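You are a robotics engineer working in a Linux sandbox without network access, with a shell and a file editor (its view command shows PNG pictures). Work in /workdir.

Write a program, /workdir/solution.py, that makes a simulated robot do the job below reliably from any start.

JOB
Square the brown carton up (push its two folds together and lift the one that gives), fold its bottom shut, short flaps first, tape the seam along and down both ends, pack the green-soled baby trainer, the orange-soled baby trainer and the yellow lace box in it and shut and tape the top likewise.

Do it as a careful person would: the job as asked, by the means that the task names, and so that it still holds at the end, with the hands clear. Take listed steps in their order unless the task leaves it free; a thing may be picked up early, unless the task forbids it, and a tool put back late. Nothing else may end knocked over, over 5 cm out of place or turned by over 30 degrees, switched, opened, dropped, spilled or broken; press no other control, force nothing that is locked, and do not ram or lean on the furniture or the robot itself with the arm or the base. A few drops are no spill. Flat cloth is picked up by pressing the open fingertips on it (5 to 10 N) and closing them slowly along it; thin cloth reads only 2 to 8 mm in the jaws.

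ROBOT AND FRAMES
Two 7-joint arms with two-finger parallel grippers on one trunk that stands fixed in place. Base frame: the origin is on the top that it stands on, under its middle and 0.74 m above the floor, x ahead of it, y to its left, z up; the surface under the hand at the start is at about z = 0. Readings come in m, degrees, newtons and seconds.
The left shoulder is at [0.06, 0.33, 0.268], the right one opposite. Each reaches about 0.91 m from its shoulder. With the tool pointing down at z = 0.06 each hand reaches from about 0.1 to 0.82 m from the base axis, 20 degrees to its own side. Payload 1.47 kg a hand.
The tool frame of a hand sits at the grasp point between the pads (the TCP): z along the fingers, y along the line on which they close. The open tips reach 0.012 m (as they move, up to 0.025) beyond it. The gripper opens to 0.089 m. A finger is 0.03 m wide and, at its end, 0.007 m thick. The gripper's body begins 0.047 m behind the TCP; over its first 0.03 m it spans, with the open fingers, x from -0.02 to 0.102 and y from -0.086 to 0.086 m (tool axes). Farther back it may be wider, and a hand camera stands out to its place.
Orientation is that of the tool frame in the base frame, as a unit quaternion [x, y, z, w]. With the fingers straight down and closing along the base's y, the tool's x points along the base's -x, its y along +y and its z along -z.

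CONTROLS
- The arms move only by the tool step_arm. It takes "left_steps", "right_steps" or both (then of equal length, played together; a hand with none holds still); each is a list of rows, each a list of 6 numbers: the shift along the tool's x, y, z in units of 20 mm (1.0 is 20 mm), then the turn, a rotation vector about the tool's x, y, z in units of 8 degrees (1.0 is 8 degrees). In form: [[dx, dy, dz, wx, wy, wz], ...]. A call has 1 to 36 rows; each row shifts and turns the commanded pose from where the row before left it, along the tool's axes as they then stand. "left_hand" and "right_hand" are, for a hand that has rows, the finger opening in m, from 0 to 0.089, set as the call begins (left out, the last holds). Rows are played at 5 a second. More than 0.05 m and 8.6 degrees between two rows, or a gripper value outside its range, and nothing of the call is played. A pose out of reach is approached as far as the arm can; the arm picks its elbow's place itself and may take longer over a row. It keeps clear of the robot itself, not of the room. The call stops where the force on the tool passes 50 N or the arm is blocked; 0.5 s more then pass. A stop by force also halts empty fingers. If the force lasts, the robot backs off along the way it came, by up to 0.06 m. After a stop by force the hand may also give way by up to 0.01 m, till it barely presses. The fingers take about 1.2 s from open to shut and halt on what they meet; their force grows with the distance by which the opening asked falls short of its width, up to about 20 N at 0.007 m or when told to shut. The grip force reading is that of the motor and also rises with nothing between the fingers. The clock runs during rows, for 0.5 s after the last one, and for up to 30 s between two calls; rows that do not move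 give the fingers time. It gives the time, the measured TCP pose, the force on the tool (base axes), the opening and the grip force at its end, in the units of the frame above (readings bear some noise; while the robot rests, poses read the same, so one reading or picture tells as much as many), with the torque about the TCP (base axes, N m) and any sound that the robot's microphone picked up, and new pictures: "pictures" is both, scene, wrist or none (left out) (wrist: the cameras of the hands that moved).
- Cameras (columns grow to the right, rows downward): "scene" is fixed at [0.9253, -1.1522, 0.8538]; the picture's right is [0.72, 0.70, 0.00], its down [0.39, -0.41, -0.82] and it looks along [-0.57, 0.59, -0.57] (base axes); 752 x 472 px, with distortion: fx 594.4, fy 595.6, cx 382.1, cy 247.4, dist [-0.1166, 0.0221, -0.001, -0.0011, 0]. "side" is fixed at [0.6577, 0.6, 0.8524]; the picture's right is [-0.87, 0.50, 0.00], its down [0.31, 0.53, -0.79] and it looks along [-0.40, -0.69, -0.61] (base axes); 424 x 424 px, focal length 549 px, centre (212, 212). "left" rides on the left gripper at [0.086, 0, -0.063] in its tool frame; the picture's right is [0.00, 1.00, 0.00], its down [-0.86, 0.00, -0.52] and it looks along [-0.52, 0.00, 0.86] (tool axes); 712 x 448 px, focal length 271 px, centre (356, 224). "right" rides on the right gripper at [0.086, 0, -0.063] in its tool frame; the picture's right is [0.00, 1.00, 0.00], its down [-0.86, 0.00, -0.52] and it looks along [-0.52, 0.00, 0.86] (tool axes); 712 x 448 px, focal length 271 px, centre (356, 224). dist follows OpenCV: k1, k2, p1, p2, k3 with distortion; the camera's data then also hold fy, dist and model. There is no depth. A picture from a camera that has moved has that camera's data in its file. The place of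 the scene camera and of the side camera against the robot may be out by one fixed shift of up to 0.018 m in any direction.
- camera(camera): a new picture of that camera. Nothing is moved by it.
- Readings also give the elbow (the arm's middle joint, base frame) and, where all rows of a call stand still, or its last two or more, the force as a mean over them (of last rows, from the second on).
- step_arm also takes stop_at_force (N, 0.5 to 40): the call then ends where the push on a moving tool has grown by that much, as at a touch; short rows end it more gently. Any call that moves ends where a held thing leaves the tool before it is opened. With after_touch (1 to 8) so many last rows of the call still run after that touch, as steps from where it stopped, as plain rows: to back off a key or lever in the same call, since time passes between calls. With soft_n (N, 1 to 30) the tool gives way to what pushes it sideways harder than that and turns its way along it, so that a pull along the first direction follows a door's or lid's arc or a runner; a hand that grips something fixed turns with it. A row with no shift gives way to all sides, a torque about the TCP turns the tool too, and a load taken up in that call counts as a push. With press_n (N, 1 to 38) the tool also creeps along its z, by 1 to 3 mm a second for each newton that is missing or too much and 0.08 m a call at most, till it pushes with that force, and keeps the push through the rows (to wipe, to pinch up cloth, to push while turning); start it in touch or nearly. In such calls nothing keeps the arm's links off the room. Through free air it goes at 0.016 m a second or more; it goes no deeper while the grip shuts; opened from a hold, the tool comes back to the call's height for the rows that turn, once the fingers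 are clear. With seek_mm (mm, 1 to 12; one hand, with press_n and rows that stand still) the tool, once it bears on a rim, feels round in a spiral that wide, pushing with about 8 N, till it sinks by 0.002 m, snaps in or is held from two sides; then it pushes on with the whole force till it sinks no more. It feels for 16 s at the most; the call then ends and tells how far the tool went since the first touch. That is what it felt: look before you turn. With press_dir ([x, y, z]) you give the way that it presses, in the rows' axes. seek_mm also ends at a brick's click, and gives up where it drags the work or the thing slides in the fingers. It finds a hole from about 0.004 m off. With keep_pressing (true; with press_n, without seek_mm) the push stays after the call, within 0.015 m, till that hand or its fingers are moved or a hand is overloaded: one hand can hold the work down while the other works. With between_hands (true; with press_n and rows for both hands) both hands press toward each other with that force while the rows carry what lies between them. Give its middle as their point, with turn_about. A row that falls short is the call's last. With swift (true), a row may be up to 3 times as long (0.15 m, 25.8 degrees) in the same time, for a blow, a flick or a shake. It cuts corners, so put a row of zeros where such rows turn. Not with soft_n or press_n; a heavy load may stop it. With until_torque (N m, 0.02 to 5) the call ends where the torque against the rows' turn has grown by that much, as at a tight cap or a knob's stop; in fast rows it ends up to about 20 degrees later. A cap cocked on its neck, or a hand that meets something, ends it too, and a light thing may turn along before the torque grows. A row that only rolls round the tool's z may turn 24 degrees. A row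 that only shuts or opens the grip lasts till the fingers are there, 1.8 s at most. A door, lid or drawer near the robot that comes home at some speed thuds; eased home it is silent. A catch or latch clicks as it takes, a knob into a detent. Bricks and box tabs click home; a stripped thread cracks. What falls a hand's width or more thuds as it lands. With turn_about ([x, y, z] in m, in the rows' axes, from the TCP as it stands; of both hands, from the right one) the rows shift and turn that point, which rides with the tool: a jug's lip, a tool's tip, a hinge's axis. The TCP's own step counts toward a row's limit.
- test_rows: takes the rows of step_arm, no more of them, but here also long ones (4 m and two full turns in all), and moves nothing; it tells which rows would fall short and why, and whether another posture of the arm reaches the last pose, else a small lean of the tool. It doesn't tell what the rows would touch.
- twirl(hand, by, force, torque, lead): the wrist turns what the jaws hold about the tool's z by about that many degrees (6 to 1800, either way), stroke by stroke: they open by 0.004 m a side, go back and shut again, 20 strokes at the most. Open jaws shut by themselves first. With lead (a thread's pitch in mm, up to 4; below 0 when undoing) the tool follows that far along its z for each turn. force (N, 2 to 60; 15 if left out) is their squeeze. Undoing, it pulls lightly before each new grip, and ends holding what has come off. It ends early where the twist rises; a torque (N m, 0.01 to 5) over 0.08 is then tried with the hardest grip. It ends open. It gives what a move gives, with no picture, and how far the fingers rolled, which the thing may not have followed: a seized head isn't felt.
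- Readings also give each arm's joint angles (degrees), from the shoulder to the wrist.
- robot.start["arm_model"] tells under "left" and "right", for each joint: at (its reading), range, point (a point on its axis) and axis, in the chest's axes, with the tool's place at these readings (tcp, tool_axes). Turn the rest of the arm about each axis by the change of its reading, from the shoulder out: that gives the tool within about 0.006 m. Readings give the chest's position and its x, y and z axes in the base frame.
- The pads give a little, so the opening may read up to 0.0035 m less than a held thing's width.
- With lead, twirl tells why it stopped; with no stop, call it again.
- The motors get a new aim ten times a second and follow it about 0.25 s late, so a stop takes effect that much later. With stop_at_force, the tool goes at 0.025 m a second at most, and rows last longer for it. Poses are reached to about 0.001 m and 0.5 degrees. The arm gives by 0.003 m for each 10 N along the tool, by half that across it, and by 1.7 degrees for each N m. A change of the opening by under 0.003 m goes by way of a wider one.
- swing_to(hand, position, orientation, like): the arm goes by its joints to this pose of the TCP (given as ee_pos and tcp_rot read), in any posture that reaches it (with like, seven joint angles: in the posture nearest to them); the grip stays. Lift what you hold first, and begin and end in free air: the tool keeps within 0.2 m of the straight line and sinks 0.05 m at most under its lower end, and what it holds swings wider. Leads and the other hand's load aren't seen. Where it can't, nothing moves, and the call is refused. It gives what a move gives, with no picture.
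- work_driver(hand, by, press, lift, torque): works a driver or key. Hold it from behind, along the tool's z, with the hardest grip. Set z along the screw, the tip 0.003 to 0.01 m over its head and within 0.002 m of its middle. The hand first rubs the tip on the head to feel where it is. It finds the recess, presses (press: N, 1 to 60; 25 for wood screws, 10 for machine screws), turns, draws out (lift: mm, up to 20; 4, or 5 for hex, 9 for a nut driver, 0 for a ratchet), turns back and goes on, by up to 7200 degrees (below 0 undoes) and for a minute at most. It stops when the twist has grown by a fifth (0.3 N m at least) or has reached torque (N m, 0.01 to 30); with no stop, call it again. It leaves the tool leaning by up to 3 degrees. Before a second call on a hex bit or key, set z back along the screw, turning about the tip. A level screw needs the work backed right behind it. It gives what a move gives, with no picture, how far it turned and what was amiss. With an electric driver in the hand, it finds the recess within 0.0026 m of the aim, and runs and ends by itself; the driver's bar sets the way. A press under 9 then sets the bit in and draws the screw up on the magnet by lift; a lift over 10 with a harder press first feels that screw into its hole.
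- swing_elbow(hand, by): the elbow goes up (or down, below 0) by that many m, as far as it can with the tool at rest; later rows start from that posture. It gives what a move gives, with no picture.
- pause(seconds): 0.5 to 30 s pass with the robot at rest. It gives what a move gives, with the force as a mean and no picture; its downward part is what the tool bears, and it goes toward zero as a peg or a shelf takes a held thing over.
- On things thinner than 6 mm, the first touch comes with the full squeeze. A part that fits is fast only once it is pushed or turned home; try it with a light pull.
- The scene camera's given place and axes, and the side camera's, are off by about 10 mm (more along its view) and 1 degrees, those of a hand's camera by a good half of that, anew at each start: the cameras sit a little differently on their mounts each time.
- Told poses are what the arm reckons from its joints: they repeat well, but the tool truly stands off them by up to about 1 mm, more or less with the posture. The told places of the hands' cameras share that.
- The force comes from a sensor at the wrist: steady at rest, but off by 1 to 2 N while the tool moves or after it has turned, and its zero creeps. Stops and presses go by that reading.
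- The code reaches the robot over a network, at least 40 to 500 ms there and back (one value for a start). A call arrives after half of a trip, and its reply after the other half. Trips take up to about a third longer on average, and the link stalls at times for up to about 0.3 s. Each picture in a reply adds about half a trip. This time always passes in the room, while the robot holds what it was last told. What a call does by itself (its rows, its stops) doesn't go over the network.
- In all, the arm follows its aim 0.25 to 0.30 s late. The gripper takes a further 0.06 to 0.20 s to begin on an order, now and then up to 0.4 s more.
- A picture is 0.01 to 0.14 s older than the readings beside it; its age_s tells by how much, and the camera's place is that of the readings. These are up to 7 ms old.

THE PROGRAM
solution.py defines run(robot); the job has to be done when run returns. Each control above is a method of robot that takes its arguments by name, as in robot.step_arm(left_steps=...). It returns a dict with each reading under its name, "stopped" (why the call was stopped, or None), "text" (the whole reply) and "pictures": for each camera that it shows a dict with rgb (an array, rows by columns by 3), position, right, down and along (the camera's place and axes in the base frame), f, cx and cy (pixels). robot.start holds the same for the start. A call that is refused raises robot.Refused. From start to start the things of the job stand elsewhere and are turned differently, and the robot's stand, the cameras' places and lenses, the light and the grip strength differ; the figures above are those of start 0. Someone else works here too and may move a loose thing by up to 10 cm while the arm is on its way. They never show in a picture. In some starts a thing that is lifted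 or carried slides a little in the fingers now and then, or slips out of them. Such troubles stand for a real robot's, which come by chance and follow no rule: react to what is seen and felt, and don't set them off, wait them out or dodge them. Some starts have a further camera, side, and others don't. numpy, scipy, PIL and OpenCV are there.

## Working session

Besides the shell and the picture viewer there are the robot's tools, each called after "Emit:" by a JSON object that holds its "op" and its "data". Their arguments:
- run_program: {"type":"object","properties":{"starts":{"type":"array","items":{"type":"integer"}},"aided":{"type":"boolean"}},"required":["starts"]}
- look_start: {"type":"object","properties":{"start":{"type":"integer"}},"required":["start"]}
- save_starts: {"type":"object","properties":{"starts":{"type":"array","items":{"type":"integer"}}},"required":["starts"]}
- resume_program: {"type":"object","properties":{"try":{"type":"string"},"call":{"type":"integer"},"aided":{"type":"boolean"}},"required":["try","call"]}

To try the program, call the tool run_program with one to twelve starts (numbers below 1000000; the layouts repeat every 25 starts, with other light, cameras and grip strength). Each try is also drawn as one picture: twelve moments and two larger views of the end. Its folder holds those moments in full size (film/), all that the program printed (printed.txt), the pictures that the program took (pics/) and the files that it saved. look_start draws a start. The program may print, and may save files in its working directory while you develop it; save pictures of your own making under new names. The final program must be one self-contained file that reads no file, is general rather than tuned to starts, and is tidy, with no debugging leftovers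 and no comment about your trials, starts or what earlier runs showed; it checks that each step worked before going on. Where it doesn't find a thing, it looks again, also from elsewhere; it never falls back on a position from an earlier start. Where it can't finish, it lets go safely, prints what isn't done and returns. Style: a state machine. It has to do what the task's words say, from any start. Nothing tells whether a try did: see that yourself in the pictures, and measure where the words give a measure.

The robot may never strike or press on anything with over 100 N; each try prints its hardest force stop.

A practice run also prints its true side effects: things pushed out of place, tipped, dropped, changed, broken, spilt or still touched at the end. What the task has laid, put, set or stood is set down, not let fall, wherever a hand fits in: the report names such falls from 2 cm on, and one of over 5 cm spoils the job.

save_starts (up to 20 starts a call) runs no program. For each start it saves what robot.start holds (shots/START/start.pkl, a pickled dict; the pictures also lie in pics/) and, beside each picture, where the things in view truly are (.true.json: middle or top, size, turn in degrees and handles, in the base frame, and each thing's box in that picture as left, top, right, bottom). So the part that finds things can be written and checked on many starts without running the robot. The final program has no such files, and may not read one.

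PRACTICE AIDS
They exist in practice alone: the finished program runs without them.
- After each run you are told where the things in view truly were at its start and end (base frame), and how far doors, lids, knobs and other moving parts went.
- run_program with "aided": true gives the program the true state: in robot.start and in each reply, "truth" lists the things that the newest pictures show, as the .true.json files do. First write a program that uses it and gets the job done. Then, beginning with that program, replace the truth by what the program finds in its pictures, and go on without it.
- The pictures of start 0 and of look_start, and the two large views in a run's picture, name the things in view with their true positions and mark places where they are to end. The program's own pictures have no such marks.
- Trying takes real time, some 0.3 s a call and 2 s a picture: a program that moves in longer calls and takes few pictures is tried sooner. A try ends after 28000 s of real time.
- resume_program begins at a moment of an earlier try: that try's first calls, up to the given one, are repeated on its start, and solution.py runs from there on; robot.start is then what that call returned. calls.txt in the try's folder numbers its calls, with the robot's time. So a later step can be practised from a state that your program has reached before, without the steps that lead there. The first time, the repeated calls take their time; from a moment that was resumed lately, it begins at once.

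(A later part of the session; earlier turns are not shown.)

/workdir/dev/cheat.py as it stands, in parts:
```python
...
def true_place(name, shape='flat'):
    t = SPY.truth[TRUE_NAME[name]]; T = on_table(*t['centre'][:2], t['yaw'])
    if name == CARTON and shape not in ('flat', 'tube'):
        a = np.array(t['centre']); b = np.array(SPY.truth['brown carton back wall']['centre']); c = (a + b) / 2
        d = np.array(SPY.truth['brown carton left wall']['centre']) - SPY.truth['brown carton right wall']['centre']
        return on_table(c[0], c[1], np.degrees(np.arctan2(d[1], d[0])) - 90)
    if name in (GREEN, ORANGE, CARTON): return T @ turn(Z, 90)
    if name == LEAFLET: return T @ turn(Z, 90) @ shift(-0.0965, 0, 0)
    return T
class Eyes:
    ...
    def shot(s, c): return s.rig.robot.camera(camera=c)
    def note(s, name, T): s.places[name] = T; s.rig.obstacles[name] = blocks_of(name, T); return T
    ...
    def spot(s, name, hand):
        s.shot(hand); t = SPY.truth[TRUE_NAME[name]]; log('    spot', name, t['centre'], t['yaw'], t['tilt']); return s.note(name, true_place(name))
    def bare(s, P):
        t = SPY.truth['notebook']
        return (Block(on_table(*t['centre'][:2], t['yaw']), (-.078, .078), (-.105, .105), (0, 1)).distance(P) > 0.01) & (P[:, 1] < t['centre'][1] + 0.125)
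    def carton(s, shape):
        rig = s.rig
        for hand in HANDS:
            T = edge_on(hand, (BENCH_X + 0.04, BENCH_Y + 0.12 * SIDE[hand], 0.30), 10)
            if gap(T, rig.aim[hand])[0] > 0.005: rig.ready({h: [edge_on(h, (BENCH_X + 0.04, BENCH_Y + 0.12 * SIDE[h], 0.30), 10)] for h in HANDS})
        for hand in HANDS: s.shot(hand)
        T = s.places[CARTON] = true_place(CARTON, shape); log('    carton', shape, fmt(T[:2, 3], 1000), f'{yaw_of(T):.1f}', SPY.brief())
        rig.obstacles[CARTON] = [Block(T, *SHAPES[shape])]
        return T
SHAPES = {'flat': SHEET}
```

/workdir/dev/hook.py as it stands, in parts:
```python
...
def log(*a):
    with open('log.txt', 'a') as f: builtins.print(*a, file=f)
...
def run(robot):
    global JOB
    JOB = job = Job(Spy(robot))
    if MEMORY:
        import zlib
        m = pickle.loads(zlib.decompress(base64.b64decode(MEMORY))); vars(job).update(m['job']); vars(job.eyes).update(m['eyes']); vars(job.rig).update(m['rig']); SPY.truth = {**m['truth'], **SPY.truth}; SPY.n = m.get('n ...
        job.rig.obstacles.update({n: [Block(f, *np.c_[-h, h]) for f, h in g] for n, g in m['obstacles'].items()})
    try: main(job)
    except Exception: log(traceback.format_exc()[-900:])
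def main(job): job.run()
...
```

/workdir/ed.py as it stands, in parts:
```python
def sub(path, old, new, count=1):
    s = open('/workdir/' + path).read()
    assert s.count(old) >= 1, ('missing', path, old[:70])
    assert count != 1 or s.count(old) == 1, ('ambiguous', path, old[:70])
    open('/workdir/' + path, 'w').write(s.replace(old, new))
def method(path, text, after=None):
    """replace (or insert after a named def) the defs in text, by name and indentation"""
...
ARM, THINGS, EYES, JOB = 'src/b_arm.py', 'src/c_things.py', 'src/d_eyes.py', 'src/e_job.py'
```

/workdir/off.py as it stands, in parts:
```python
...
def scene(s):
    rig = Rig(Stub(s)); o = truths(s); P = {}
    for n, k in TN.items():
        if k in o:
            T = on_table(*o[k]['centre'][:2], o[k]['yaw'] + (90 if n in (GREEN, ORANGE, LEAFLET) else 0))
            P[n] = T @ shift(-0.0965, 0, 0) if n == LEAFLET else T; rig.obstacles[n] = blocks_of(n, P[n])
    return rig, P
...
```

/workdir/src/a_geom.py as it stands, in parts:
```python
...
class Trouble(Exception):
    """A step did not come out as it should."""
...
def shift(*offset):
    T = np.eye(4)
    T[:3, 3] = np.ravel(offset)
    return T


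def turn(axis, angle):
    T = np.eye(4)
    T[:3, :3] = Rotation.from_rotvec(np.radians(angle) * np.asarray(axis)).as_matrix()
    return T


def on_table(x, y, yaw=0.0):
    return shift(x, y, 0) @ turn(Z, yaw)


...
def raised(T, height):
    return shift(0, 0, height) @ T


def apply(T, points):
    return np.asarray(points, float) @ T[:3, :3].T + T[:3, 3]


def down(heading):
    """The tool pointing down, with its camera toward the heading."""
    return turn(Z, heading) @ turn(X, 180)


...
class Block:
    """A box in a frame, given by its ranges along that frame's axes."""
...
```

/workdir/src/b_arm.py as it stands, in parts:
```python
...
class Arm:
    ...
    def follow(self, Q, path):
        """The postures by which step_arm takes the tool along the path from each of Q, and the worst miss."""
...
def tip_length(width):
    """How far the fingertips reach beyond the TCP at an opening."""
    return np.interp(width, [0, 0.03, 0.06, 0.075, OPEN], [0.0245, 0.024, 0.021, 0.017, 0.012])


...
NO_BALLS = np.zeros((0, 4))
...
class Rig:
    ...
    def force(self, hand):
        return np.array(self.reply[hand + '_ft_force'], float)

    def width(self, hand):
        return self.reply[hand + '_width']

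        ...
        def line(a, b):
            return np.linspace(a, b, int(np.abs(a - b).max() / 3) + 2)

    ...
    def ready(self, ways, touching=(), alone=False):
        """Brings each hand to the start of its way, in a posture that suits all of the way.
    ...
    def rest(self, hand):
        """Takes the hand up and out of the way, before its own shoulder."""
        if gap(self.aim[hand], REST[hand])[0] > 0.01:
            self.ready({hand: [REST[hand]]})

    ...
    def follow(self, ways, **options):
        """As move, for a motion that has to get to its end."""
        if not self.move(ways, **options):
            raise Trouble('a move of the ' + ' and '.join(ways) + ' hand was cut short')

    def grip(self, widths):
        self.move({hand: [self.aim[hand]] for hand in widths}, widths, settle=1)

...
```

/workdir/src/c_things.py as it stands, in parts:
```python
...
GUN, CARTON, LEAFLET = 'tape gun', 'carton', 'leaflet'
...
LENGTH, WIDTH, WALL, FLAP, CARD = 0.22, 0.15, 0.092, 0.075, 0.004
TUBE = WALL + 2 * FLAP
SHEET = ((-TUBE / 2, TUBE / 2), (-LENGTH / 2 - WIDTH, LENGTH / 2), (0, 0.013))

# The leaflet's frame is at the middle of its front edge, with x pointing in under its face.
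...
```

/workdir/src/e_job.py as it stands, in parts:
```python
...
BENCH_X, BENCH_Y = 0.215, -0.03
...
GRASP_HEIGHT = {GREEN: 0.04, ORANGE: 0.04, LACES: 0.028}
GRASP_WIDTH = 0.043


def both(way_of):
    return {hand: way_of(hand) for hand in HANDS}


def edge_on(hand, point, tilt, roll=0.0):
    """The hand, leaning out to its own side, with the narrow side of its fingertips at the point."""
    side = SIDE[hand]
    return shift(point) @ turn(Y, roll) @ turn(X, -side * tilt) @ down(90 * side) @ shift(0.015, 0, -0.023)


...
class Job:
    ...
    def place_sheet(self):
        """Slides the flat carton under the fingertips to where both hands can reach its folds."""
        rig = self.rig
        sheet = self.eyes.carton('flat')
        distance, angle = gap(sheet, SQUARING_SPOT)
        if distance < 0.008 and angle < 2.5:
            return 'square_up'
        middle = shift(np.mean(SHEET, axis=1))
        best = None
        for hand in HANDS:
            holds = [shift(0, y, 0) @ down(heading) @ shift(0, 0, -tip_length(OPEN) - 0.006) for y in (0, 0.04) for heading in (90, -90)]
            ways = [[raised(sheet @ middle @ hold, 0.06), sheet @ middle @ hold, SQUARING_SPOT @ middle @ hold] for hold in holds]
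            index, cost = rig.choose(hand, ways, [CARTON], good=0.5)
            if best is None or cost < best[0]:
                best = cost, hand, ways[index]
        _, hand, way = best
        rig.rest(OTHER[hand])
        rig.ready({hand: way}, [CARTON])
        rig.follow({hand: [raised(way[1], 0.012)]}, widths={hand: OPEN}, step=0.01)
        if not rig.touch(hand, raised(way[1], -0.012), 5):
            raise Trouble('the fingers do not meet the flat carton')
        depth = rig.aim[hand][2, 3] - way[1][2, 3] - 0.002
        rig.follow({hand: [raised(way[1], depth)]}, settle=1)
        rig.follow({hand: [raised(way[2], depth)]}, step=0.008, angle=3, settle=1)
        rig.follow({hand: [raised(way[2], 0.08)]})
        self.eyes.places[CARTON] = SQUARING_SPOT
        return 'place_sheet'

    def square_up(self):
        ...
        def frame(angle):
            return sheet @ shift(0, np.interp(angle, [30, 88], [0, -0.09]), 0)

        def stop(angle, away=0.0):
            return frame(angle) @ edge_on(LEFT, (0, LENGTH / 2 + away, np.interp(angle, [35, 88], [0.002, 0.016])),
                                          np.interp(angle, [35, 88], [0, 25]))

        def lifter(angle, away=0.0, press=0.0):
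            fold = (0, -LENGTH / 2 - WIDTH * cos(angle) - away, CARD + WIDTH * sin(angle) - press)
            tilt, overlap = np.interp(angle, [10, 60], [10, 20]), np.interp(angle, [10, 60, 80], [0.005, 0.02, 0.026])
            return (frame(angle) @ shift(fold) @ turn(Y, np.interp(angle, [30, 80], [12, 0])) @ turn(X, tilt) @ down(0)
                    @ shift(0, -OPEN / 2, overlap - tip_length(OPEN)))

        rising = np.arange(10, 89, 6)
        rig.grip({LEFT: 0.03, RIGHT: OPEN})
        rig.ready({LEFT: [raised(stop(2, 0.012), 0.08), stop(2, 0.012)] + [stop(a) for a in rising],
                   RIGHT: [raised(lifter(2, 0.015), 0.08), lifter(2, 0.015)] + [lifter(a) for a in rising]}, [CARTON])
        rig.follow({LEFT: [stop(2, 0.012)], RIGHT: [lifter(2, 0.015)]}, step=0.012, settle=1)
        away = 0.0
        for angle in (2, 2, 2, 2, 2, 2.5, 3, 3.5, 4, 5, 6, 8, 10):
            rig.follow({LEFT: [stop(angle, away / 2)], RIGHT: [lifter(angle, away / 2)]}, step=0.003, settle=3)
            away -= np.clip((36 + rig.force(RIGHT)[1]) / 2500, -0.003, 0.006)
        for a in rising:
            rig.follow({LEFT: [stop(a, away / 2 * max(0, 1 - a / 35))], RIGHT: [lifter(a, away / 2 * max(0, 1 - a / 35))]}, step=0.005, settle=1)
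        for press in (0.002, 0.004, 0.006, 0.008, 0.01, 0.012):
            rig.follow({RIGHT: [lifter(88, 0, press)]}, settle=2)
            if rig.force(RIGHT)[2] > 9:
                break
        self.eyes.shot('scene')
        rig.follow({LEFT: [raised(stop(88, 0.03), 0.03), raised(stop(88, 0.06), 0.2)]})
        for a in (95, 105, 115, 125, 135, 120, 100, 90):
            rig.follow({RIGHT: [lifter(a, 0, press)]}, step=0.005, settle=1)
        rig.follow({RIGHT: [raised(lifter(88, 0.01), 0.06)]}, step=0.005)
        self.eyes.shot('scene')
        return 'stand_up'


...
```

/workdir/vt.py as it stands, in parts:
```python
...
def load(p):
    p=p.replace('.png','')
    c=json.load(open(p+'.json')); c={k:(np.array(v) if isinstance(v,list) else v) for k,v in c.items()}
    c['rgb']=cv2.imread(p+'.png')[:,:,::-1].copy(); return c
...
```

Emit:
{"op": "run_program", "data": {"starts": [9], "aided": true}}

```text
start 9: the program ran to its end; ended at 209 s after 114 calls; force stops 0; side effects: none; picture: runs/039_start9/film.png
truly, at the start (base frame, m): brown carton middle [0.239, -0.058, 0.002], turned -88.0 degrees; green-soled baby trainer middle [0.224, 0.294, 0.029], turned -66.0 degrees; brown carton inside top [0.199, -0.059, 0.079], turned -88.0 degrees; orange-soled baby trainer middle [0.247, 0.154, 0.029], turned 67.0 degrees; yellow lace box middle [0.06, 0.138, 0.013], turned -124.0 degrees; leaflet middle [0.474, -0.144, 0.133], turned -93.0 degrees; notebook middle [0.501, 0.295, 0.007], turned -10.0 degrees; brown carton back top flap middle [0.327, -0.206, 0.011], turned to 0.0 degrees (shut 90.0, open 0.0); brown carton front top flap middle [0.322, -0.056, 0.002], turned to 0.0 degrees (shut 90.0, open 0.0); brown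 carton left top flap middle [0.318, -0.021, 0.008], turned to 0.0 degrees (shut 90.0, open 0.0); brown carton right top flap middle [0.324, -0.241, 0.004], turned to -0.0 degrees (shut 90.0, open 0.0); brown carton back wall middle [0.243, -0.208, 0.011], turned to 178.0 degrees (shut 90.0, open 0.0); brown carton left wall middle [0.238, -0.023, 0.008], turned to 2.0 degrees (shut 90.0, open 0.0); brown carton right wall middle [0.244, -0.243, 0.004], turned to 2.0 degrees (shut 90.0, open 0.0); brown carton back bottom flap middle [0.159, -0.21, 0.011], turned to 0.0 degrees (shut 90.0, open 0.0); brown carton front bottom flap middle [0.155, -0.061, 0.002], turned to 0.0 degrees (shut 90.0, open 0.0)
truly, at the end (base frame, m): brown carton middle [0.216, -0.063, 0.002], turned -90.0 degrees; green-soled baby trainer middle [0.224, 0.294, 0.029], turned -66.0 degrees; brown carton inside top [0.176, -0.063, 0.079], turned -90.0 degrees; orange-soled baby trainer middle [0.358, 0.23, 0.029], turned 0.0 degrees; yellow lace box middle [0.06, 0.138, 0.013], turned -124.0 degrees; brown carton back wall middle [0.216, -0.074, 0.155], turned to 94.2 degrees (shut 90.0, open 0.0); brown carton right wall middle [0.215, -0.181, 0.078], turned to 85.8 degrees (shut 90.0, open 0.0); brown carton back top flap middle [0.3, -0.074, 0.155], turned to 0.0 degrees (shut 90.0, open 0.0); brown carton back bottom flap middle [0.132, -0.074, 0.155], turned to 0.1 degrees (shut 90.0, open 0.0); brown carton right top flap middle [0.295, -0.181, 0.078], turned to -0.0 degrees (shut 90.0, open 0.0); brown carton right bottom flap middle [0.136, -0.18, 0.078], turned to -0.0 degrees (shut 90.0, open 0.0); brown carton left wall middle [0.216, 0.043, 0.079], turned to 85.8 degrees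 (shut 90.0, open 0.0); brown carton left bottom flap middle [0.136, 0.043, 0.079], turned to 0.0 degrees (shut 90.0, open 0.0); brown carton left top flap middle [0.296, 0.043, 0.079], turned to 0.0 degrees (shut 90.0, open 0.0); brown carton front top flap middle [0.3, -0.064, 0.002], turned to 0.2 degrees (shut 90.0, open 0.0); brown carton front bottom flap middle [0.132, -0.063, 0.002], turned to 0.1 degrees (shut 90.0, open 0.0)
truly, parts that move: brown carton back top flap turns from 90 (shut) to 0 (open) degrees: 0 at the start, 0 to 0 on the way, 0 at the end; brown carton front top flap turns from 90 (shut) to 0 (open) degrees: 0 at the start, 0 to 0.3 on the way, 0.2 at the end; brown carton left top flap turns from 90 (shut) to 0 (open) degrees: 0 at the start, 0 to 0 on the way, 0 at the end; brown carton right top flap turns from 90 (shut) to 0 (open) degrees: -0 at the start, -0 to -0 on the way, -0 at the end; brown carton back wall turns from 90 (shut) to 0 (open) degrees: 178 at the start, 45 to 178 on the way, 94.2 at the end; brown carton left wall turns from 90 (shut) to 0 (open) degrees: 2 at the start, 2 to 135 on the way, 85.8 at the end; brown carton right wall turns from 90 (shut) to 0 (open) degrees: 2 at the start, 2 to 135 on the way, 85.8 at the end; brown carton back bottom flap turns from 90 (shut) to 0 (open) degrees: 0 at the start, 0 to 0.1 on the way, 0.1 at the end
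```

```bash
cd /workdir && N=70 ./lg
```

```text
# runs/039_start9
== survey t=0 call 0
== clear_bench t=36 call 21
    spot orange-soled trainer [0.247, 0.154, 0.029] 67.0 0
  31 st l 360,195,41 F -0,0,1 w43 |  touch
    spot orange-soled trainer [0.358, 0.23, 0.029] 0.0 0
== clear_bench t=59 call 34
== ease_leaflet_back t=59 call 34
== place_sheet t=59 call 34
    carton flat 239,-58 2.0  C 239,-58,2 y-88 t0
  43 st l 242,-133,26 F 0,-0,0 w89 |  touch
== place_sheet t=85 call 46
    carton flat 217,-8 0.0  C 217,-8,2 y-90 t0
  56 st l 217,-83,26 F -0,-0,1 w89 |  touch
== place_sheet t=109 call 59
    carton flat 216,-1 0.0  C 216,-1,2 y-90 t0
== square_up t=117 call 64
  65 st l 255,109,320 F 0,-0,1 w30 | r 255,-169,320 F 0,0,-0 w89 |  C 216,-1,2 y-90 t0
    plan l cost 1.7 q -39,20,102,143,152,-45,-5 -> -19,18,80,150,142,-7,4 own/room/mut 66,32,1000 lim 23
    plan r cost 1.9 q 106,26,-107,154,-138,-57,145 -> 136,40,-131,159,-124,-66,145 own/room/mut 87,55,130 lim 21
  71 st l 216,137,26 F 0,-0,1 w30 | r 219,-233,24 F -1,-0,0 w89 |  C 216,-1,2 y-90 t0
  72 st l 216,124,25 F 0,1,1 w30 | r 220,-218,23 F -1,-0,0 w89 |  C 216,-1,2 y-90 t0
  73 st l 216,124,25 F 1,7,2 w30 | r 219,-217,23 F -1,-8,0 w89 |  C 216,0,2 y-90 t0
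  74 st l 216,125,26 F 1,13,4 w30 | r 219,-216,23 F -1,-13,0 w89 |  C 216,1,2 y-90 t0
  75 st l 216,125,26 F 2,19,5 w30 | r 218,-216,23 F -1,-19,-0 w89 |  C 215,1,2 y-90 t0
  76 st l 215,126,26 F 2,25,6 w30 | r 218,-215,23 F -1,-26,0 w89 |  C 215,2,2 y-90 t0
  77 st l 215,126,26 F 1,28,11 w30 | r 219,-215,23 F -2,-30,-0 w89 |  C 215,2,2 y-90 t0
  78 st l 216,126,26 F 1,30,11 w30 | r 218,-214,25 F -1,-35,0 w89 | lw=3 C 215,2,2 y-90 t0
  79 st l 216,126,26 F 2,31,11 w30 | r 218,-214,26 F -1,-35,0 w89 | lw=3 C 215,2,2 y-90 t0
  80 st l 215,126,26 F 2,32,11 w30 | r 219,-214,27 F -1,-35,1 w89 | lw=4 C 215,2,2 y-90 t0
  81 st l 215,126,26 F 2,32,11 w30 | r 219,-213,30 F -2,-35,1 w89 | lw=5 C 215,2,2 y-90 t0
  82 st l 215,126,26 F 2,32,11 w30 | r 219,-213,33 F -2,-34,2 w89 | lw=6 C 215,2,2 y-90 t0
  83 st l 215,126,26 F 2,33,11 w30 | r 219,-213,38 F -1,-37,3 w89 | lw=8 C 215,2,2 y-90 t0
  84 st l 215,126,26 F 2,34,11 w30 | r 219,-212,43 F -1,-35,4 w89 | lw=10 C 215,2,2 y-90 t0
  85 st l 215,126,26 F 0,26,10 w30 | r 220,-212,44 F -1,-24,2 w89 | lw=10 C 216,2,2 y-90 t0
  86 st l 215,126,26 F 2,20,5 w30 | r 219,-210,59 F -1,-20,2 w89 | lw=16 C 215,2,2 y-90 t0
  87 st l 215,127,26 F 0,16,4 w30 | r 220,-206,73 F 0,-17,4 w89 | lw=21 C 215,2,2 y-90 t0
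  88 st l 215,127,26 F -1,12,4 w30 | r 219,-202,87 F -1,-16,4 w89 | lw=26 C 215,2,2 y-90 t0
  89 st l 216,124,25 F 0,12,3 w30 | r 219,-200,99 F -1,-9,2 w89 | lw=31 C 215,-1,2 y-90 t0
  90 st l 215,117,26 F -2,13,5 w30 | r 218,-200,111 F -1,-10,5 w89 | lw=37 C 215,-9,2 y-90 t0
  91 st l 215,111,26 F -0,18,2 w30 | r 218,-199,123 F -1,-13,8 w89 | lw=42 C 215,-16,3 y-90 t1
  92 st l 216,94,28 F 1,-0,-0 w30 | r 217,-194,132 F -1,-2,0 w89 | lw=54 C 216,-35,5 y-90 t1
  93 st l 215,85,28 F 0,2,-0 w30 | r 217,-189,139 F -0,-2,-0 w89 | lw=62 C 215,-45,5 y-90 t2
  94 st l 216,77,29 F 0,2,-0 w30 | r 217,-184,145 F -1,-1,0 w89 | lw=67 C 214,-55,7 y-91 t2
  95 st l 216,69,29 F -0,3,-2 w30 | r 217,-179,150 F -0,-3,1 w89 | lw=73 C 214,-63,8 y-91 t2
  96 st l 216,61,29 F -0,5,-1 w30 | r 217,-172,154 F -1,-3,3 w89 | lw=80 C 214,-71,8 y-90 t2
  97 st l 216,51,29 F 0,2,-2 w30 | r 216,-165,156 F -1,-1,2 w89 | lw=89 C 215,-84,6 y-90 t2
  98 st l 216,43,30 F 0,3,-1 w30 | r 216,-160,156 F -1,-3,0 w89 | lw=94 C 216,-95,2 y-90 t0
  99 st r 216,-159,155 F -1,-3,2 w89 | lw=95 C 216,-95,2 y-90 t0
  100 st r 216,-159,153 F -1,-4,4 w89 | lw=95 C 216,-95,2 y-90 t0
  101 st r 216,-159,152 F -2,-4,8 w89 | lw=95 C 216,-95,2 y-90 t0
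  102 st r 217,-159,152 F -3,-4,12 w89 | lw=95 C 216,-95,2 y-90 t0
  104 st l 216,102,230 F -0,-0,1 w30 | lw=95 C 216,-95,2 y-90 t0
  105 st r 217,-140,148 F -1,-0,4 w89 | lw=104 C 216,-95,2 y-90 t0
  106 st r 216,-114,143 F -1,0,2 w89 | lw=111 C 216,-82,2 y-90 t0
  107 st r 217,-90,134 F -1,-0,0 w89 | lw=119 C 216,-73,2 y-90 t0
  108 st r 216,-68,121 F -1,0,1 w89 | lw=130 C 216,-67,2 y-90 t0
  109 st r 217,-49,108 F -2,-5,14 w90 | lw=135 C 217,-52,2 y-90 t0
  110 st r 216,-78,128 F 0,1,1 w89 | lw=124 C 216,-58,2 y-90 t0
  111 st r 216,-126,147 F -0,1,4 w89 | lw=106 C 216,-63,2 y-90 t0
  112 st r 217,-152,151 F -1,1,10 w89 | lw=96 C 216,-63,2 y-90 t0
  113 st r 216,-168,215 F -1,0,-0 w89 | lw=86 C 216,-63,2 y-90 t0
== stand_up t=209 call 114
```

```bash
cd /workdir
python3 - <<'EOF'
from ed import *
sub(THINGS,"SHEET = ((-TUBE / 2, TUBE / 2), (-LENGTH / 2 - WIDTH, LENGTH / 2), (0, 0.013))\n",'''END, FLANK = LENGTH / 2 + CARD, WIDTH / 2 + CARD

# The stances that the carton goes through, with its reach along x and its height in each.
FLAT, LYING, INVERTED, ON_SIDE, UPRIGHT = 'flat', 'lying', 'inverted', 'on its side', 'upright'
REACH = {FLAT: TUBE / 2, LYING: TUBE / 2, INVERTED: FLANK, ON_SIDE: 0.0855, UPRIGHT: FLANK}
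HEIGHT = {FLAT: 0.013, LYING: 2 * FLANK, INVERTED: 0.171, ON_SIDE: 2 * FLANK, UPRIGHT: 0.1}
SHEET = ((-TUBE / 2, TUBE / 2), (-LENGTH / 2 - WIDTH, LENGTH / 2), (0, HEIGHT[FLAT]))

GUN_ROLLER, GUN_NOSE, ROLLER_RADIUS = (0.139, -0.044, 0.029), (0.151, 0, 0), 0.012
GUN_BALLS = np.array([(0.139, -0.044, z, 0.013) for z in (0.01, 0.029, 0.048)]
                     + [(0.105, -0.015, z, 0.018) for z in (0.012, 0.044)]
                     + [(0.035 + 0.032 * cos(a), 0.015 + 0.032 * sin(a), z, 0.024)
                        for a in range(0, 360, 45) for z in (0.016, 0.042)]
                     + [(x, -0.012, 0.029, 0.02) for x in (-0.035, -0.07)])
''')
sub(JOB,"GRASP_WIDTH = 0.043\n","GRASP_WIDTH = 0.043\nGUN_HOLD = shift(-0.112, -0.012, 0.03) @ down(0) @ turn(Y, 60)\nTAPE_TAIL = 0.055\n")
sub(JOB,"self.eyes.carton('flat')","self.eyes.carton(FLAT)")
s=open(JOB).read(); a=s.index("        away = 0.0\n        for angle in (2, 2"); b=s.index("        return 'stand_up'")
open(JOB,'w').write(s[:a]+'''        squeeze = 0.006
        for angle in (2, 2, 2, 2.5, 3, 4, 6, 10):
            rig.follow({LEFT: [stop(angle, -squeeze)], RIGHT: [lifter(angle, -squeeze)]}, step=0.003, settle=3)
            squeeze += np.clip((35 + rig.force(RIGHT)[1]) / 2500, -0.002, 0.005)
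        easing = [(angle, -squeeze * max(0, 1 - (angle - 10) / 25)) for angle in rising]
        rig.follow({LEFT: [stop(*k) for k in easing], RIGHT: [lifter(*k) for k in easing]}, step=0.005, settle=1)
        for press in np.arange(0.002, 0.02, 0.002):
            rig.follow({RIGHT: [lifter(88, 0, press)]}, settle=2)
            if rig.force(RIGHT)[2] > 9:
                break
        else:
            raise Trouble('the carton did not open')
        rig.follow({LEFT: [raised(stop(88, 0.02), 0.05), raised(stop(88, 0.06), 0.2)]})
        rig.follow({RIGHT: [lifter(angle, 0, press) for angle in range(93, 134, 5)]}, step=0.007, settle=12)
        rig.follow({RIGHT: [lifter(angle, 0, press / 2) for angle in range(128, 87, -5)] + [raised(lifter(88, 0.02), 0.08)]},
                   step=0.015)
'''+s[b:])
method(JOB,'''
    def tip_over(self, stance, next_stance, pin):
        """Takes the carton between the hands by its ends and tips it a quarter turn away from the robot.

        pin is where the fingers hold it: how far behind the edge it tips over, and how high.
        """
        rig = self.rig
        carton = self.eyes.carton(stance)
        edge = carton @ shift(REACH[stance], 0, 0)
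        first, last = BENCH_X + REACH[stance] - 0.005, BENCH_X - REACH[next_stance]

        def hold(hand, edge, angle, roll, reach):
            point = apply(turn(Y, angle), (-pin[0], SIDE[hand] * reach, pin[1]))
            return edge @ edge_on(hand, point, 23, roll)

        def tipping(hand, reach):
            for angle in (0, 12, 26, 36, 45, 55, 65, 68, 75, 82, 90):
                x = first + (last - first) * np.interp(angle, [0, 26, 45, 65, 90], [0, 0.08, 0.48, 0.78, 1])
                roll = np.interp(angle, [0, 65, 70, 90], [-15, 50, 50, 35])
                yield hold(hand, shift(x, BENCH_Y, 0.008 * (angle < 66)), angle, roll, reach)

        wide, tight = END + 0.02, END - 0.0035
        coming = both(lambda hand: [raised(hold(hand, edge, 0, -15, wide + 0.02), 0.07), hold(hand, edge, 0, -15, wide)])
        leaving = both(lambda hand: [[*tipping(hand, wide)][-1], raised([*tipping(hand, wide + 0.02)][-1], 0.08)])
        rig.grip(both(lambda hand: 0.02))
        rig.ready(both(lambda hand: [*coming[hand], *tipping(hand, tight), *leaving[hand]]), [CARTON])
        rig.follow(coming, settle=2)
        slack = rig.force(LEFT)[1] - rig.force(RIGHT)[1]
        rig.follow(both(lambda hand: [hold(hand, edge, 0, -15, tight)]), step=0.003, settle=3)
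        squeeze = (rig.force(LEFT)[1] - rig.force(RIGHT)[1] - slack) / 2
        if squeeze < 2:
            raise Trouble('the carton is not between the hands')
        tight -= (9 - squeeze) / 3000
        rig.follow(both(lambda hand: [hold(hand, edge, 0, -15, tight), *tipping(hand, tight)]), step=0.01, angle=4, settle=1)
        rig.follow(leaving, step=0.008)
        self.eyes.expect(next_stance, on_table(BENCH_X, BENCH_Y))

    def stand_up(self):
        self.tip_over(LYING, INVERTED, (0.115, 0.132))
        return 'fold_short_flaps'

    def lay_on_side(self):
        self.tip_over(INVERTED, ON_SIDE, (0.075, 0.138))
        return 'set_upright'

    def set_upright(self):
        self.tip_over(ON_SIDE, UPRIGHT, (0.07, 0.13))
        return 'pack'

    def fold_short_flaps(self):
        rig, stance = self.rig, self.eyes.stance
        hinges = raised(self.eyes.carton(stance), HEIGHT[stance] - 2 * CARD)
        tilt, deepest = 25, (155 if stance == INVERTED else 108)

        def pusher(hand, angle, radius=0.062, away=0.0):
            off = CARD + away + max(0, 0.03 * sin(angle - 90 + tilt))
            point = (0, SIDE[hand] * (LENGTH / 2 - radius * sin(angle) + off * cos(angle)), radius * cos(angle) + off * sin(angle))
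            return hinges @ edge_on(hand, point, tilt, 5)

        coming = both(lambda hand: [pusher(hand, 0, 0.11, 0.04), pusher(hand, 0, away=0.025)])
        folding = both(lambda hand: [pusher(hand, angle) for angle in np.linspace(0, deepest, 16)])
        leaving = both(lambda hand: [pusher(hand, 90), pusher(hand, 45, away=0.01), pusher(hand, 10, 0.13)])
        rig.grip(both(lambda hand: 0.02))
        rig.ready(both(lambda hand: coming[hand] + folding[hand] + leaving[hand]), [CARTON])
        rig.follow(coming)
        rig.follow(folding, step=0.007, settle=8)
        rig.follow(leaving, step=0.012)
        return 'fold_long_flaps' if stance == INVERTED else 'pin_short_flaps'

    def fold_long_flaps(self):
        rig, stance = self.rig, self.eyes.stance
        hinges = raised(self.eyes.carton(stance), HEIGHT[stance] - CARD)

        def pusher(hand, angle, radius=0.055, away=0.0):
            off = CARD + away
            x = WIDTH / 2 - radius * sin(angle) + off * cos(angle) + 0.007
            return hinges @ edge_on(hand, (SIDE[hand] * x, -SIDE[hand] * 0.005, 0.014 + radius * cos(angle) + off * sin(angle)),
                                    27, SIDE[hand] * 10)

        coming = both(lambda hand: [shift(0, SIDE[hand] * 0.05, 0) @ pusher(hand, 0, 0.12, 0.02), pusher(hand, 0, 0.1, 0.02),
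                                    pusher(hand, 0, away=0.02)])
        folding = both(lambda hand: [pusher(hand, angle) for angle in range(0, 91, 6)])
        leaving = both(lambda hand: [pusher(hand, 60), pusher(hand, 30), shift(0, SIDE[hand] * 0.08, 0) @ pusher(hand, 10, 0.13)])
        rig.grip(both(lambda hand: 0))
        rig.ready(both(lambda hand: coming[hand] + folding[hand] + leaving[hand]), [CARTON])
        rig.follow(coming)
        rig.follow(folding, step=0.007, settle=8)
        rig.follow(leaving, step=0.012)
        return 'take_gun'

    def gun_lift(self, place):
        """Poses of the hand from holding the gun as it lies to holding it nose down."""
        nose = place @ shift(GUN_NOSE)
        way = [place @ GUN_HOLD] + [raised(nose @ turn(Y, angle) @ inv(nose) @ place @ GUN_HOLD, 0.002) for angle in range(5, 91, 5)]
        return way + [raised(way[-1], 0.08)]

    def take_gun(self):
        rig, eyes, hand = self.rig, self.eyes, RIGHT
        rig.grip({hand: 0.055})
        lift = self.gun_lift(eyes.inspect(GUN, hand))
        rig.ready({hand: [raised(lift[0], 0.1), *lift]}, [GUN])
        rig.follow({hand: lift[:1]}, step=0.015, settle=1)
        rig.grip({hand: 0})
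        rig.follow({hand: lift[1:]}, settle=2)
        if abs(rig.width(hand) - 0.022) > 0.005:
            raise Trouble('the tape gun is not in the hand')
        rig.load[hand] = np.c_[apply(inv(GUN_HOLD), GUN_BALLS[:, :3]), GUN_BALLS[:, 3]]
        del rig.obstacles[GUN]
        return 'tape'

    def roll_on(self, hand, way, normal, push, give):
        """Rolls tape on along the way, pushing against the normal. give is the hand's yield in m/N."""
        rig = self.rig
        rig.follow({hand: [shift(normal * 0.012) @ way[0]]}, step=0.012, settle=4)
        unloaded, depth = rig.force(hand), -0.004

        def press(T):
            rig.follow({hand: [shift(-normal * depth) @ T]}, step=0.004, settle=3)
            return push - (rig.force(hand) - unloaded) @ normal

        while (lack := press(way[0])) > 0.1 * push:
            depth += lack * give * 0.7
            if depth > 0.02 + push * give:
                raise Trouble('the roller does not meet the carton')
        for T in way[1:]:
            depth += lack * give * 0.7
            lack = press(T)
        rig.follow({hand: [shift(normal * (0.012 + push * give - depth)) @ way[-1]]}, step=0.006)

    def tape(self):
        rig, stance = self.rig, self.eyes.stance
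        carton, top = self.eyes.places[CARTON], HEIGHT[stance]
        along, out, over = carton[:3, 1], END + ROLLER_RADIUS, top + ROLLER_RADIUS

        def roller(y, z, lean):
            return carton @ shift(0, y, z) @ turn(X, lean) @ turn(Y, 90) @ inv(shift(GUN_ROLLER)) @ GUN_HOLD

        def holder(height):
            return carton @ shift(0, -0.045, top + height) @ turn(X, 11) @ down(-90) @ shift(0, 0, -tip_length(OPEN))

        def backstop(away):
            return carton @ edge_on(LEFT, (0, END + away, top - 0.035), 25)

        first_end = [roller(out, z, 5) for z in np.linspace(top - TAPE_TAIL, top - 0.012, 4)]
        seam = [roller(y, over, np.interp(y, [-0.11, 0.06], [25, 5])) for y in np.linspace(0.104, -0.104, 9)]
        last_end = [roller(-out, z, 72) for z in np.linspace(top - 0.013, top - TAPE_TAIL, 4)]
        start = roller(out + 0.04, top - 0.01, 5)
        rig.grip({LEFT: OPEN})
        rig.rest(LEFT)
        rig.ready({RIGHT: [start, first_end[0], raised(seam[0], 0.02), seam[1]], LEFT: [holder(0.1), holder(0)]}, [CARTON])
        rig.follow({LEFT: [holder(0.06)]})
        rig.follow({LEFT: [holder(0.003)]}, step=0.005, settle=2)
        for height in np.arange(0.001, -0.015, -0.002):
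            if rig.force(LEFT)[2] > 24:
                break
            rig.follow({LEFT: [holder(height)]}, settle=2)
        self.roll_on(RIGHT, first_end, along, 4.0, 0.0025)
        rig.follow({RIGHT: [roller(out + 0.006, over + 0.01, 5)]}, step=0.008)
        self.roll_on(RIGHT, seam[:2], Z, 7, 0.0005)
        self.eyes.shot('scene')
        rig.follow({LEFT: [holder(0.05)]})
        self.eyes.shot('scene')
        rig.grip({LEFT: 0})
        rig.rest(LEFT)
        self.roll_on(RIGHT, seam[1:], Z, 7, 0.0005)
        rig.grip({LEFT: OPEN})
        rig.follow({RIGHT: [roller(-0.104, over + 0.018, lean) for lean in range(32, 73, 8)]})
        rig.ready({LEFT: [raised(backstop(0.04), 0.06), backstop(0.02), backstop(0)]}, [CARTON])
        rig.follow({LEFT: [backstop(0.02), backstop(0)], RIGHT: [roller(-out - 0.01, over + 0.01, 72)]}, step=0.008)
        self.roll_on(RIGHT, last_end, -along, 4.5, 0.0012)
        rig.follow({RIGHT: [roller(-out - 0.11, top - TAPE_TAIL + 0.01, 65)]}, step=0.012)
        rig.follow({LEFT: [backstop(0.02), raised(backstop(0.04), 0.08)]})
        return 'put_gun_back'

    def put_gun_back(self):
        rig, hand = self.rig, RIGHT
        way = self.gun_lift(self.home[GUN])[::-1]
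        rig.ready({hand: way + [raised(way[-1], 0.1)]})
        rig.follow({hand: way}, step=0.015, settle=1)
        rig.grip({hand: 0.055})
        rig.load[hand] = NO_BALLS
        rig.follow({hand: [raised(way[-1], 0.1)]})
        self.eyes.note(GUN, self.home[GUN])
        return 'lay_on_side' if self.eyes.stance == INVERTED else 'done'
''', after='square_up')
sub(JOB,"        return 'stand_up'\n","        self.eyes.expect(LYING, frame(70))\n        return 'stand_up'\n")
sub('dev/cheat.py',"('flat', 'tube')","(FLAT, LYING)")
sub('dev/cheat.py',"d[0])) - 90)\n","d[0])) - 90) @ shift(-0.0355 * (shape == ON_SIDE), 0, 0)\n")
sub('dev/cheat.py',"""        rig.obstacles[CARTON] = [Block(T, *SHAPES[shape])]
        return T
SHAPES = {'flat': SHEET}""","""        s.expect(shape, T)
        return T
    def expect(s, stance, T):
        s.stance = stance; s.places[CARTON] = T; r = REACH[stance]
        s.rig.obstacles[CARTON] = [Block(T, *(SHEET if stance == FLAT else ((-r, r), (-END, END), (0, HEIGHT[stance] + 0.06 * (stance in (INVERTED, UPRIGHT))))))]""")
sub('dev/cheat.py',"        for hand in HANDS: s.shot(hand)\n","        seen = {}\n        for c in ('scene', *HANDS): s.shot(c); seen.update(SPY.fresh)\n        SPY.fresh = seen\n")
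EOF
cat > dev/t.py <<'EOF'
STOP_AT='lay_on_side'; MAX_STEPS=12
EOF
./res 039 square_up; ./mk cheat t mem
```

```text
039_start9 call 64
```

Emit:
{"op": "resume_program", "data": {"try": "039_start9", "call": 64, "aided": true}}

```text
start 9: the program ran to its end; ended at 287 s after 69 calls; force stops 0; side effects: none; picture: runs/040_start9/film.png
truly, at the start (base frame, m): brown carton middle [0.239, -0.058, 0.002], turned -88.0 degrees; green-soled baby trainer middle [0.224, 0.294, 0.029], turned -66.0 degrees; brown carton inside top [0.199, -0.059, 0.079], turned -88.0 degrees; orange-soled baby trainer middle [0.247, 0.154, 0.029], turned 67.0 degrees; yellow lace box middle [0.06, 0.138, 0.013], turned -124.0 degrees; leaflet middle [0.474, -0.144, 0.133], turned -93.0 degrees; notebook middle [0.501, 0.295, 0.007], turned -10.0 degrees; brown carton back top flap middle [0.327, -0.206, 0.011], turned to 0.0 degrees (shut 90.0, open 0.0); brown carton front top flap middle [0.322, -0.056, 0.002], turned to 0.0 degrees (shut 90.0, open 0.0); brown carton left top flap middle [0.318, -0.021, 0.008], turned to 0.0 degrees (shut 90.0, open 0.0); brown carton right top flap middle [0.324, -0.241, 0.004], turned to -0.0 degrees (shut 90.0, open 0.0); brown carton back wall middle [0.243, -0.208, 0.011], turned to 178.0 degrees (shut 90.0, open 0.0); brown carton left wall middle [0.238, -0.023, 0.008], turned to 2.0 degrees (shut 90.0, open 0.0); brown carton right wall middle [0.244, -0.243, 0.004], turned to 2.0 degrees (shut 90.0, open 0.0); brown carton back bottom flap middle [0.159, -0.21, 0.011], turned to 0.0 degrees (shut 90.0, open 0.0); brown carton front bottom flap middle [0.155, -0.061, 0.002], turned to 0.0 degrees (shut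 90.0, open 0.0)
truly, at the end (base frame, m): brown carton middle [0.139, -0.035, 0.122], turned -86.0 degrees; green-soled baby trainer middle [0.224, 0.294, 0.029], turned -66.0 degrees; brown carton inside top [0.215, -0.029, 0.161], turned -86.0 degrees; orange-soled baby trainer middle [0.358, 0.23, 0.029], turned 0.0 degrees; yellow lace box middle [0.06, 0.138, 0.013], turned -124.0 degrees; brown carton front bottom flap middle [0.166, -0.033, 0.194], turned to 45.5 degrees (shut 90.0, open 0.0); brown carton back bottom flap middle [0.266, -0.032, 0.194], turned to 45.0 degrees (shut 90.0, open 0.0); brown carton right bottom flap middle [0.222, -0.106, 0.164], turned to 88.5 degrees (shut 90.0, open 0.0); brown carton left bottom flap middle [0.209, 0.041, 0.164], turned to 88.5 degrees (shut 90.0, open 0.0); brown carton right wall middle [0.224, -0.144, 0.122], turned to 87.7 degrees (shut 90.0, open 0.0); brown carton left wall middle [0.208, 0.079, 0.122], turned to 87.7 degrees (shut 90.0, open 0.0); brown carton back wall middle [0.293, -0.03, 0.122], turned to 92.3 degrees (shut 90.0, open 0.0); brown carton right top flap middle [0.224, -0.144, 0.042], turned to -0.0 degrees (shut 90.0, open 0.0); brown carton left top flap middle [0.208, 0.079, 0.042], turned to 0.0 degrees (shut 90.0, open 0.0); brown carton back top flap middle [0.292, -0.03, 0.038], turned to 0.4 degrees (shut 90.0, open 0.0); brown carton front top flap middle [0.139, -0.035, 0.038], turned to 0.9 degrees (shut 90.0, open 0.0)
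truly, parts that move: brown carton back top flap turns from 90 (shut) to 0 (open) degrees: 0 at the start, 0 to 0.6 on the way, 0.4 at the end; brown carton front top flap turns from 90 (shut) to 0 (open) degrees: 0 at the start, 0 to 1.8 on the way, 0.9 at the end; brown carton left top flap turns from 90 (shut) to 0 (open) degrees: 0 at the start, 0 to 0 on the way, 0 at the end; brown carton right top flap turns from 90 (shut) to 0 (open) degrees: -0 at the start, -0 to -0 on the way, -0 at the end; brown carton back wall turns from 90 (shut) to 0 (open) degrees: 178 at the start, 45 to 178 on the way, 92.3 at the end; brown carton left wall turns from 90 (shut) to 0 (open) degrees: 2 at the start, 2 to 135 on the way, 87.7 at the end; brown carton right wall turns from 90 (shut) to 0 (open) degrees: 2 at the start, 2 to 135 on the way, 87.7 at the end; brown carton back bottom flap turns from 90 (shut) to 0 (open) degrees: 0 at the start, 0 to 84.8 on the way, 45 at the end
```

```bash
cd /workdir && N=120 ./lg
```

```text
# runs/040_start9
== square_up t=117 call 64
  65 st l 255,109,320 F 0,-0,1 w30 | r 255,-169,320 F -0,0,-0 w89 | 
    plan l cost 1.7 q -39,20,102,143,152,-45,-5 -> -19,18,80,150,142,-7,4 own/room/mut 66,32,1000 lim 23
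    plan r cost 1.9 q 106,26,-107,154,-138,-57,145 -> 136,40,-131,159,-124,-66,145 own/room/mut 87,55,130 lim 21
  71 st l 216,137,25 F 0,0,1 w30 | r 219,-234,23 F -1,0,1 w89 | 
  72 st l 216,125,26 F -1,12,4 w30 | r 219,-216,23 F -2,-15,2 w89 | 
  73 st l 216,125,26 F 0,23,7 w30 | r 218,-216,23 F -1,-24,-0 w89 | 
  74 st l 215,125,26 F 0,30,12 w30 | r 218,-215,22 F -1,-34,1 w89 | 
  75 st l 216,125,26 F 0,32,12 w30 | r 218,-215,23 F -1,-35,0 w89 | 
  76 st l 216,125,26 F 0,32,12 w30 | r 218,-214,24 F -1,-35,0 w89 | 
  77 st l 216,125,26 F 0,32,12 w30 | r 218,-214,27 F -1,-35,0 w89 | 
  78 st l 216,126,26 F 0,32,12 w30 | r 219,-214,32 F -1,-34,2 w89 | 
  79 st l 216,126,26 F 0,32,12 w30 | r 219,-212,44 F -2,-36,3 w89 | 
  80 st l 216,43,30 F 0,4,-2 w30 | r 217,-160,157 F -0,-2,4 w89 | 
  81 st r 217,-159,157 F 0,-3,7 w89 | 
  82 st r 217,-159,157 F -2,-2,12 w89 | 
  83 st l 216,102,230 F -0,-0,0 w30 | 
  84 st r 217,-52,112 F -0,-0,3 w89 | 
  85 st r 216,-179,236 F -1,1,-1 w89 | 
== stand_up t=173 call 85
    carton lying 217,-57 0.0 lw=84 C 217,-57,2 y-90 t0
  96 st l 255,109,320 F -0,0,1 w20 | r 255,-169,320 F -0,0,-0 w20 | 
    plan l cost 2.2 q 7,-40,19,153,-142,-48,-90 -> -3,15,18,120,-153,-75,-82 own/room/mut 67,69,1000 lim 18
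    plan r cost 20.8 q 115,-87,-26,165,133,-82,15 -> 129,-90,-66,126,141,-90,2 own/room/mut 37,-6,223 lim 5
  97 sw r 284,-39,539 F 1,0,-0 w20 |  off 33
  101 st l 219,100,146 F 0,-2,0 w20 | r 219,-214,147 F -0,0,-0 w20 | 
  102 st l 219,80,147 F 1,8,2 w20 | r 218,-194,147 F -0,-8,-1 w20 | 
  103 st l 278,107,128 F 1,7,3 w20 | r 278,-167,128 F 0,-10,-0 w20 | 
  104 st l 277,147,208 F 0,-2,0 w20 | r 277,-207,208 F 0,-0,-1 w20 | 
== fold_short_flaps t=221 call 104
  106 sw r 410,-218,443 F 1,1,-0 w20 |  off 7
    carton inverted 217,-30 2.6 lw=87 C 140,-30,122 y-88 t90
  112 st l 255,109,320 F 0,-1,0 w20 | r 255,-169,320 F -1,0,-0 w20 | 
    plan r cost 2.0 q 7,-26,-3,137,-155,-74,-95 -> 10,-24,7,132,-150,-73,-84 own/room/mut 84,91,92 lim 20
  116 st l 210,132,239 F 0,-2,0 w20 | r 226,-192,239 F -0,0,-1 w20 | 
  117 st l 215,46,136 F 1,-3,2 w20 | r 222,-106,136 F 0,2,1 w20 | 
  118 st l 215,46,136 F 1,-3,2 w20 | r 222,-106,136 F 0,2,1 w20 | 
  119 st l 214,85,305 F 0,-2,0 w20 | r 224,-145,306 F 0,0,-1 w20 | 
== fold_long_flaps t=255 call 119
    carton inverted 217,-32 1.8 lbf=87 lw=88 rbf=86 C 140,-31,122 y-88 t90
  126 st l 255,109,320 F 0,-2,-0 w0 | r 255,-168,320 F -0,-0,-0 w0 | 
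    plan r cost 4.1 q 122,-48,-12,141,151,-65,25 -> 119,-55,-17,141,149,-70,16 own/room/mut 71,32,28 lim 24
  130 st l 324,-9,249 F 0,-2,0 w0 | r 110,-54,249 F -0,0,-0 w0 | 
  131 st l 247,-12,202 F 3,-2,6 w0 | r 188,-50,201 F -4,1,5 w0 | 
  132 st l 282,70,324 F 0,-2,0 w0 | r 152,-132,324 F -0,1,-1 w0 | 
== take_gun t=285 call 132
  133 st r 152,-132,324 F -1,1,-0 w55 | 
Traceback (most recent call last):
  File "solution.py", line 1011, in run
    try: main(job)
         ~~~~^^^^^
  File "solution.py", line 1013, in main
    def main(job): job.run()
                   ~~~~~~~^^
  File "solution.py", line 587, in run
    self.state = self.step()
                 ~~~~~~~~~^^
  File "solution.py", line 1002, in step
    return _step(self)
  File "solution.py", line 590, in step
    return getattr(self, self.state)()
           ~~~~~~~~~~~~~~~~~~~~~~~~~^^
  File "solution.py", line 855, in take_gun
    lift = self.gun_lift(eyes.inspect(GUN, hand))
                         ^^^^^^^^^^^^
AttributeError: 'Eyes' object has no attribute 'inspect'
```

```bash
cd /workdir && python3 - <<'EOF'
from ed import *
sub('dev/cheat.py',"    def bare(s, P):","""    def inspect(s, name, hand):
        s.rig.ready({hand: [raised(s.places[name] @ shift(0.05, 0, 0) @ down(0), 0.25)]}); return s.spot(name, hand)
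    def bare(s, P):""")
sub(JOB,"        rig.grip({hand: 0.055})\n        lift =","        eyes.carton(eyes.stance)\n        rig.grip({hand: 0.055})\n        lift =")
sub('dev/hook.py',"log(traceback.format_exc()[-900:])","log('EXC', repr(e), [(f.name, f.line[:60]) for f in traceback.extract_tb(e.__traceback__)[5:]])")
sub('dev/hook.py',"except Exception: log","except Exception as e: log")
EOF
./res 040 take_gun; ./mk cheat t mem
```

```text
040_start9 call 132
```

Emit:
{"op": "resume_program", "data": {"try": "040_start9", "call": 132, "aided": true}}

```text
start 9: the program ran to its end; ended at 333 s after 23 calls; force stops 0; side effects: pk gun is still touched; picture: runs/041_start9/film.png
truly, at the start (base frame, m): brown carton middle [0.239, -0.058, 0.002], turned -88.0 degrees; green-soled baby trainer middle [0.224, 0.294, 0.029], turned -66.0 degrees; brown carton inside top [0.199, -0.059, 0.079], turned -88.0 degrees; orange-soled baby trainer middle [0.247, 0.154, 0.029], turned 67.0 degrees; yellow lace box middle [0.06, 0.138, 0.013], turned -124.0 degrees; leaflet middle [0.474, -0.144, 0.133], turned -93.0 degrees; notebook middle [0.501, 0.295, 0.007], turned -10.0 degrees; brown carton back top flap middle [0.327, -0.206, 0.011], turned to 0.0 degrees (shut 90.0, open 0.0); brown carton front top flap middle [0.322, -0.056, 0.002], turned to 0.0 degrees (shut 90.0, open 0.0); brown carton left top flap middle [0.318, -0.021, 0.008], turned to 0.0 degrees (shut 90.0, open 0.0); brown carton right top flap middle [0.324, -0.241, 0.004], turned to -0.0 degrees (shut 90.0, open 0.0); brown carton back wall middle [0.243, -0.208, 0.011], turned to 178.0 degrees (shut 90.0, open 0.0); brown carton left wall middle [0.238, -0.023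, 0.008], turned to 2.0 degrees (shut 90.0, open 0.0); brown carton right wall middle [0.244, -0.243, 0.004], turned to 2.0 degrees (shut 90.0, open 0.0); brown carton back bottom flap middle [0.159, -0.21, 0.011], turned to 0.0 degrees (shut 90.0, open 0.0); brown carton front bottom flap middle [0.155, -0.061, 0.002], turned to 0.0 degrees (shut 90.0, open 0.0)
truly, at the end (base frame, m): brown carton middle [0.139, -0.035, 0.122], turned -86.0 degrees; green-soled baby trainer middle [0.224, 0.294, 0.029], turned -66.0 degrees; brown carton inside top [0.215, -0.029, 0.161], turned -86.0 degrees; orange-soled baby trainer middle [0.358, 0.23, 0.029], turned 0.0 degrees; yellow lace box middle [0.06, 0.138, 0.013], turned -124.0 degrees; brown carton back bottom flap middle [0.266, -0.032, 0.194], turned to 45.0 degrees (shut 90.0, open 0.0); brown carton front bottom flap middle [0.166, -0.033, 0.194], turned to 45.5 degrees (shut 90.0, open 0.0); brown carton right bottom flap middle [0.222, -0.106, 0.164], turned to 88.5 degrees (shut 90.0, open 0.0); red tape gun middle [0.412, -0.501, 0.233], turned -160.0 degrees; brown carton left bottom flap middle [0.209, 0.041, 0.164], turned to 88.5 degrees (shut 90.0, open 0.0); brown carton right wall middle [0.224, -0.144, 0.122], turned to 87.7 degrees (shut 90.0, open 0.0); brown carton back wall middle [0.293, -0.03, 0.122], turned to 92.3 degrees (shut 90.0, open 0.0); brown carton left wall middle [0.208, 0.079, 0.122], turned to 87.7 degrees (shut 90.0, open 0.0); brown carton right top flap middle [0.224, -0.144, 0.042], turned to -0.0 degrees (shut 90.0, open 0.0); brown carton back top flap middle [0.292, -0.03, 0.038], turned to 0.4 degrees (shut 90.0, open 0.0); brown carton front top flap middle [0.139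, -0.035, 0.038], turned to 0.9 degrees (shut 90.0, open 0.0)
truly, parts that move: brown carton back top flap turns from 90 (shut) to 0 (open) degrees: 0 at the start, 0 to 0.6 on the way, 0.4 at the end; brown carton front top flap turns from 90 (shut) to 0 (open) degrees: 0 at the start, 0 to 1.8 on the way, 0.9 at the end; brown carton left top flap turns from 90 (shut) to 0 (open) degrees: 0 at the start, 0 to 0 on the way, 0 at the end; brown carton right top flap turns from 90 (shut) to 0 (open) degrees: -0 at the start, -0 to -0 on the way, -0 at the end; brown carton back wall turns from 90 (shut) to 0 (open) degrees: 178 at the start, 45 to 178 on the way, 92.3 at the end; brown carton left wall turns from 90 (shut) to 0 (open) degrees: 2 at the start, 2 to 135 on the way, 87.7 at the end; brown carton right wall turns from 90 (shut) to 0 (open) degrees: 2 at the start, 2 to 135 on the way, 87.7 at the end; brown carton back bottom flap turns from 90 (shut) to 0 (open) degrees: 0 at the start, 0 to 84.8 on the way, 45 at the end
```

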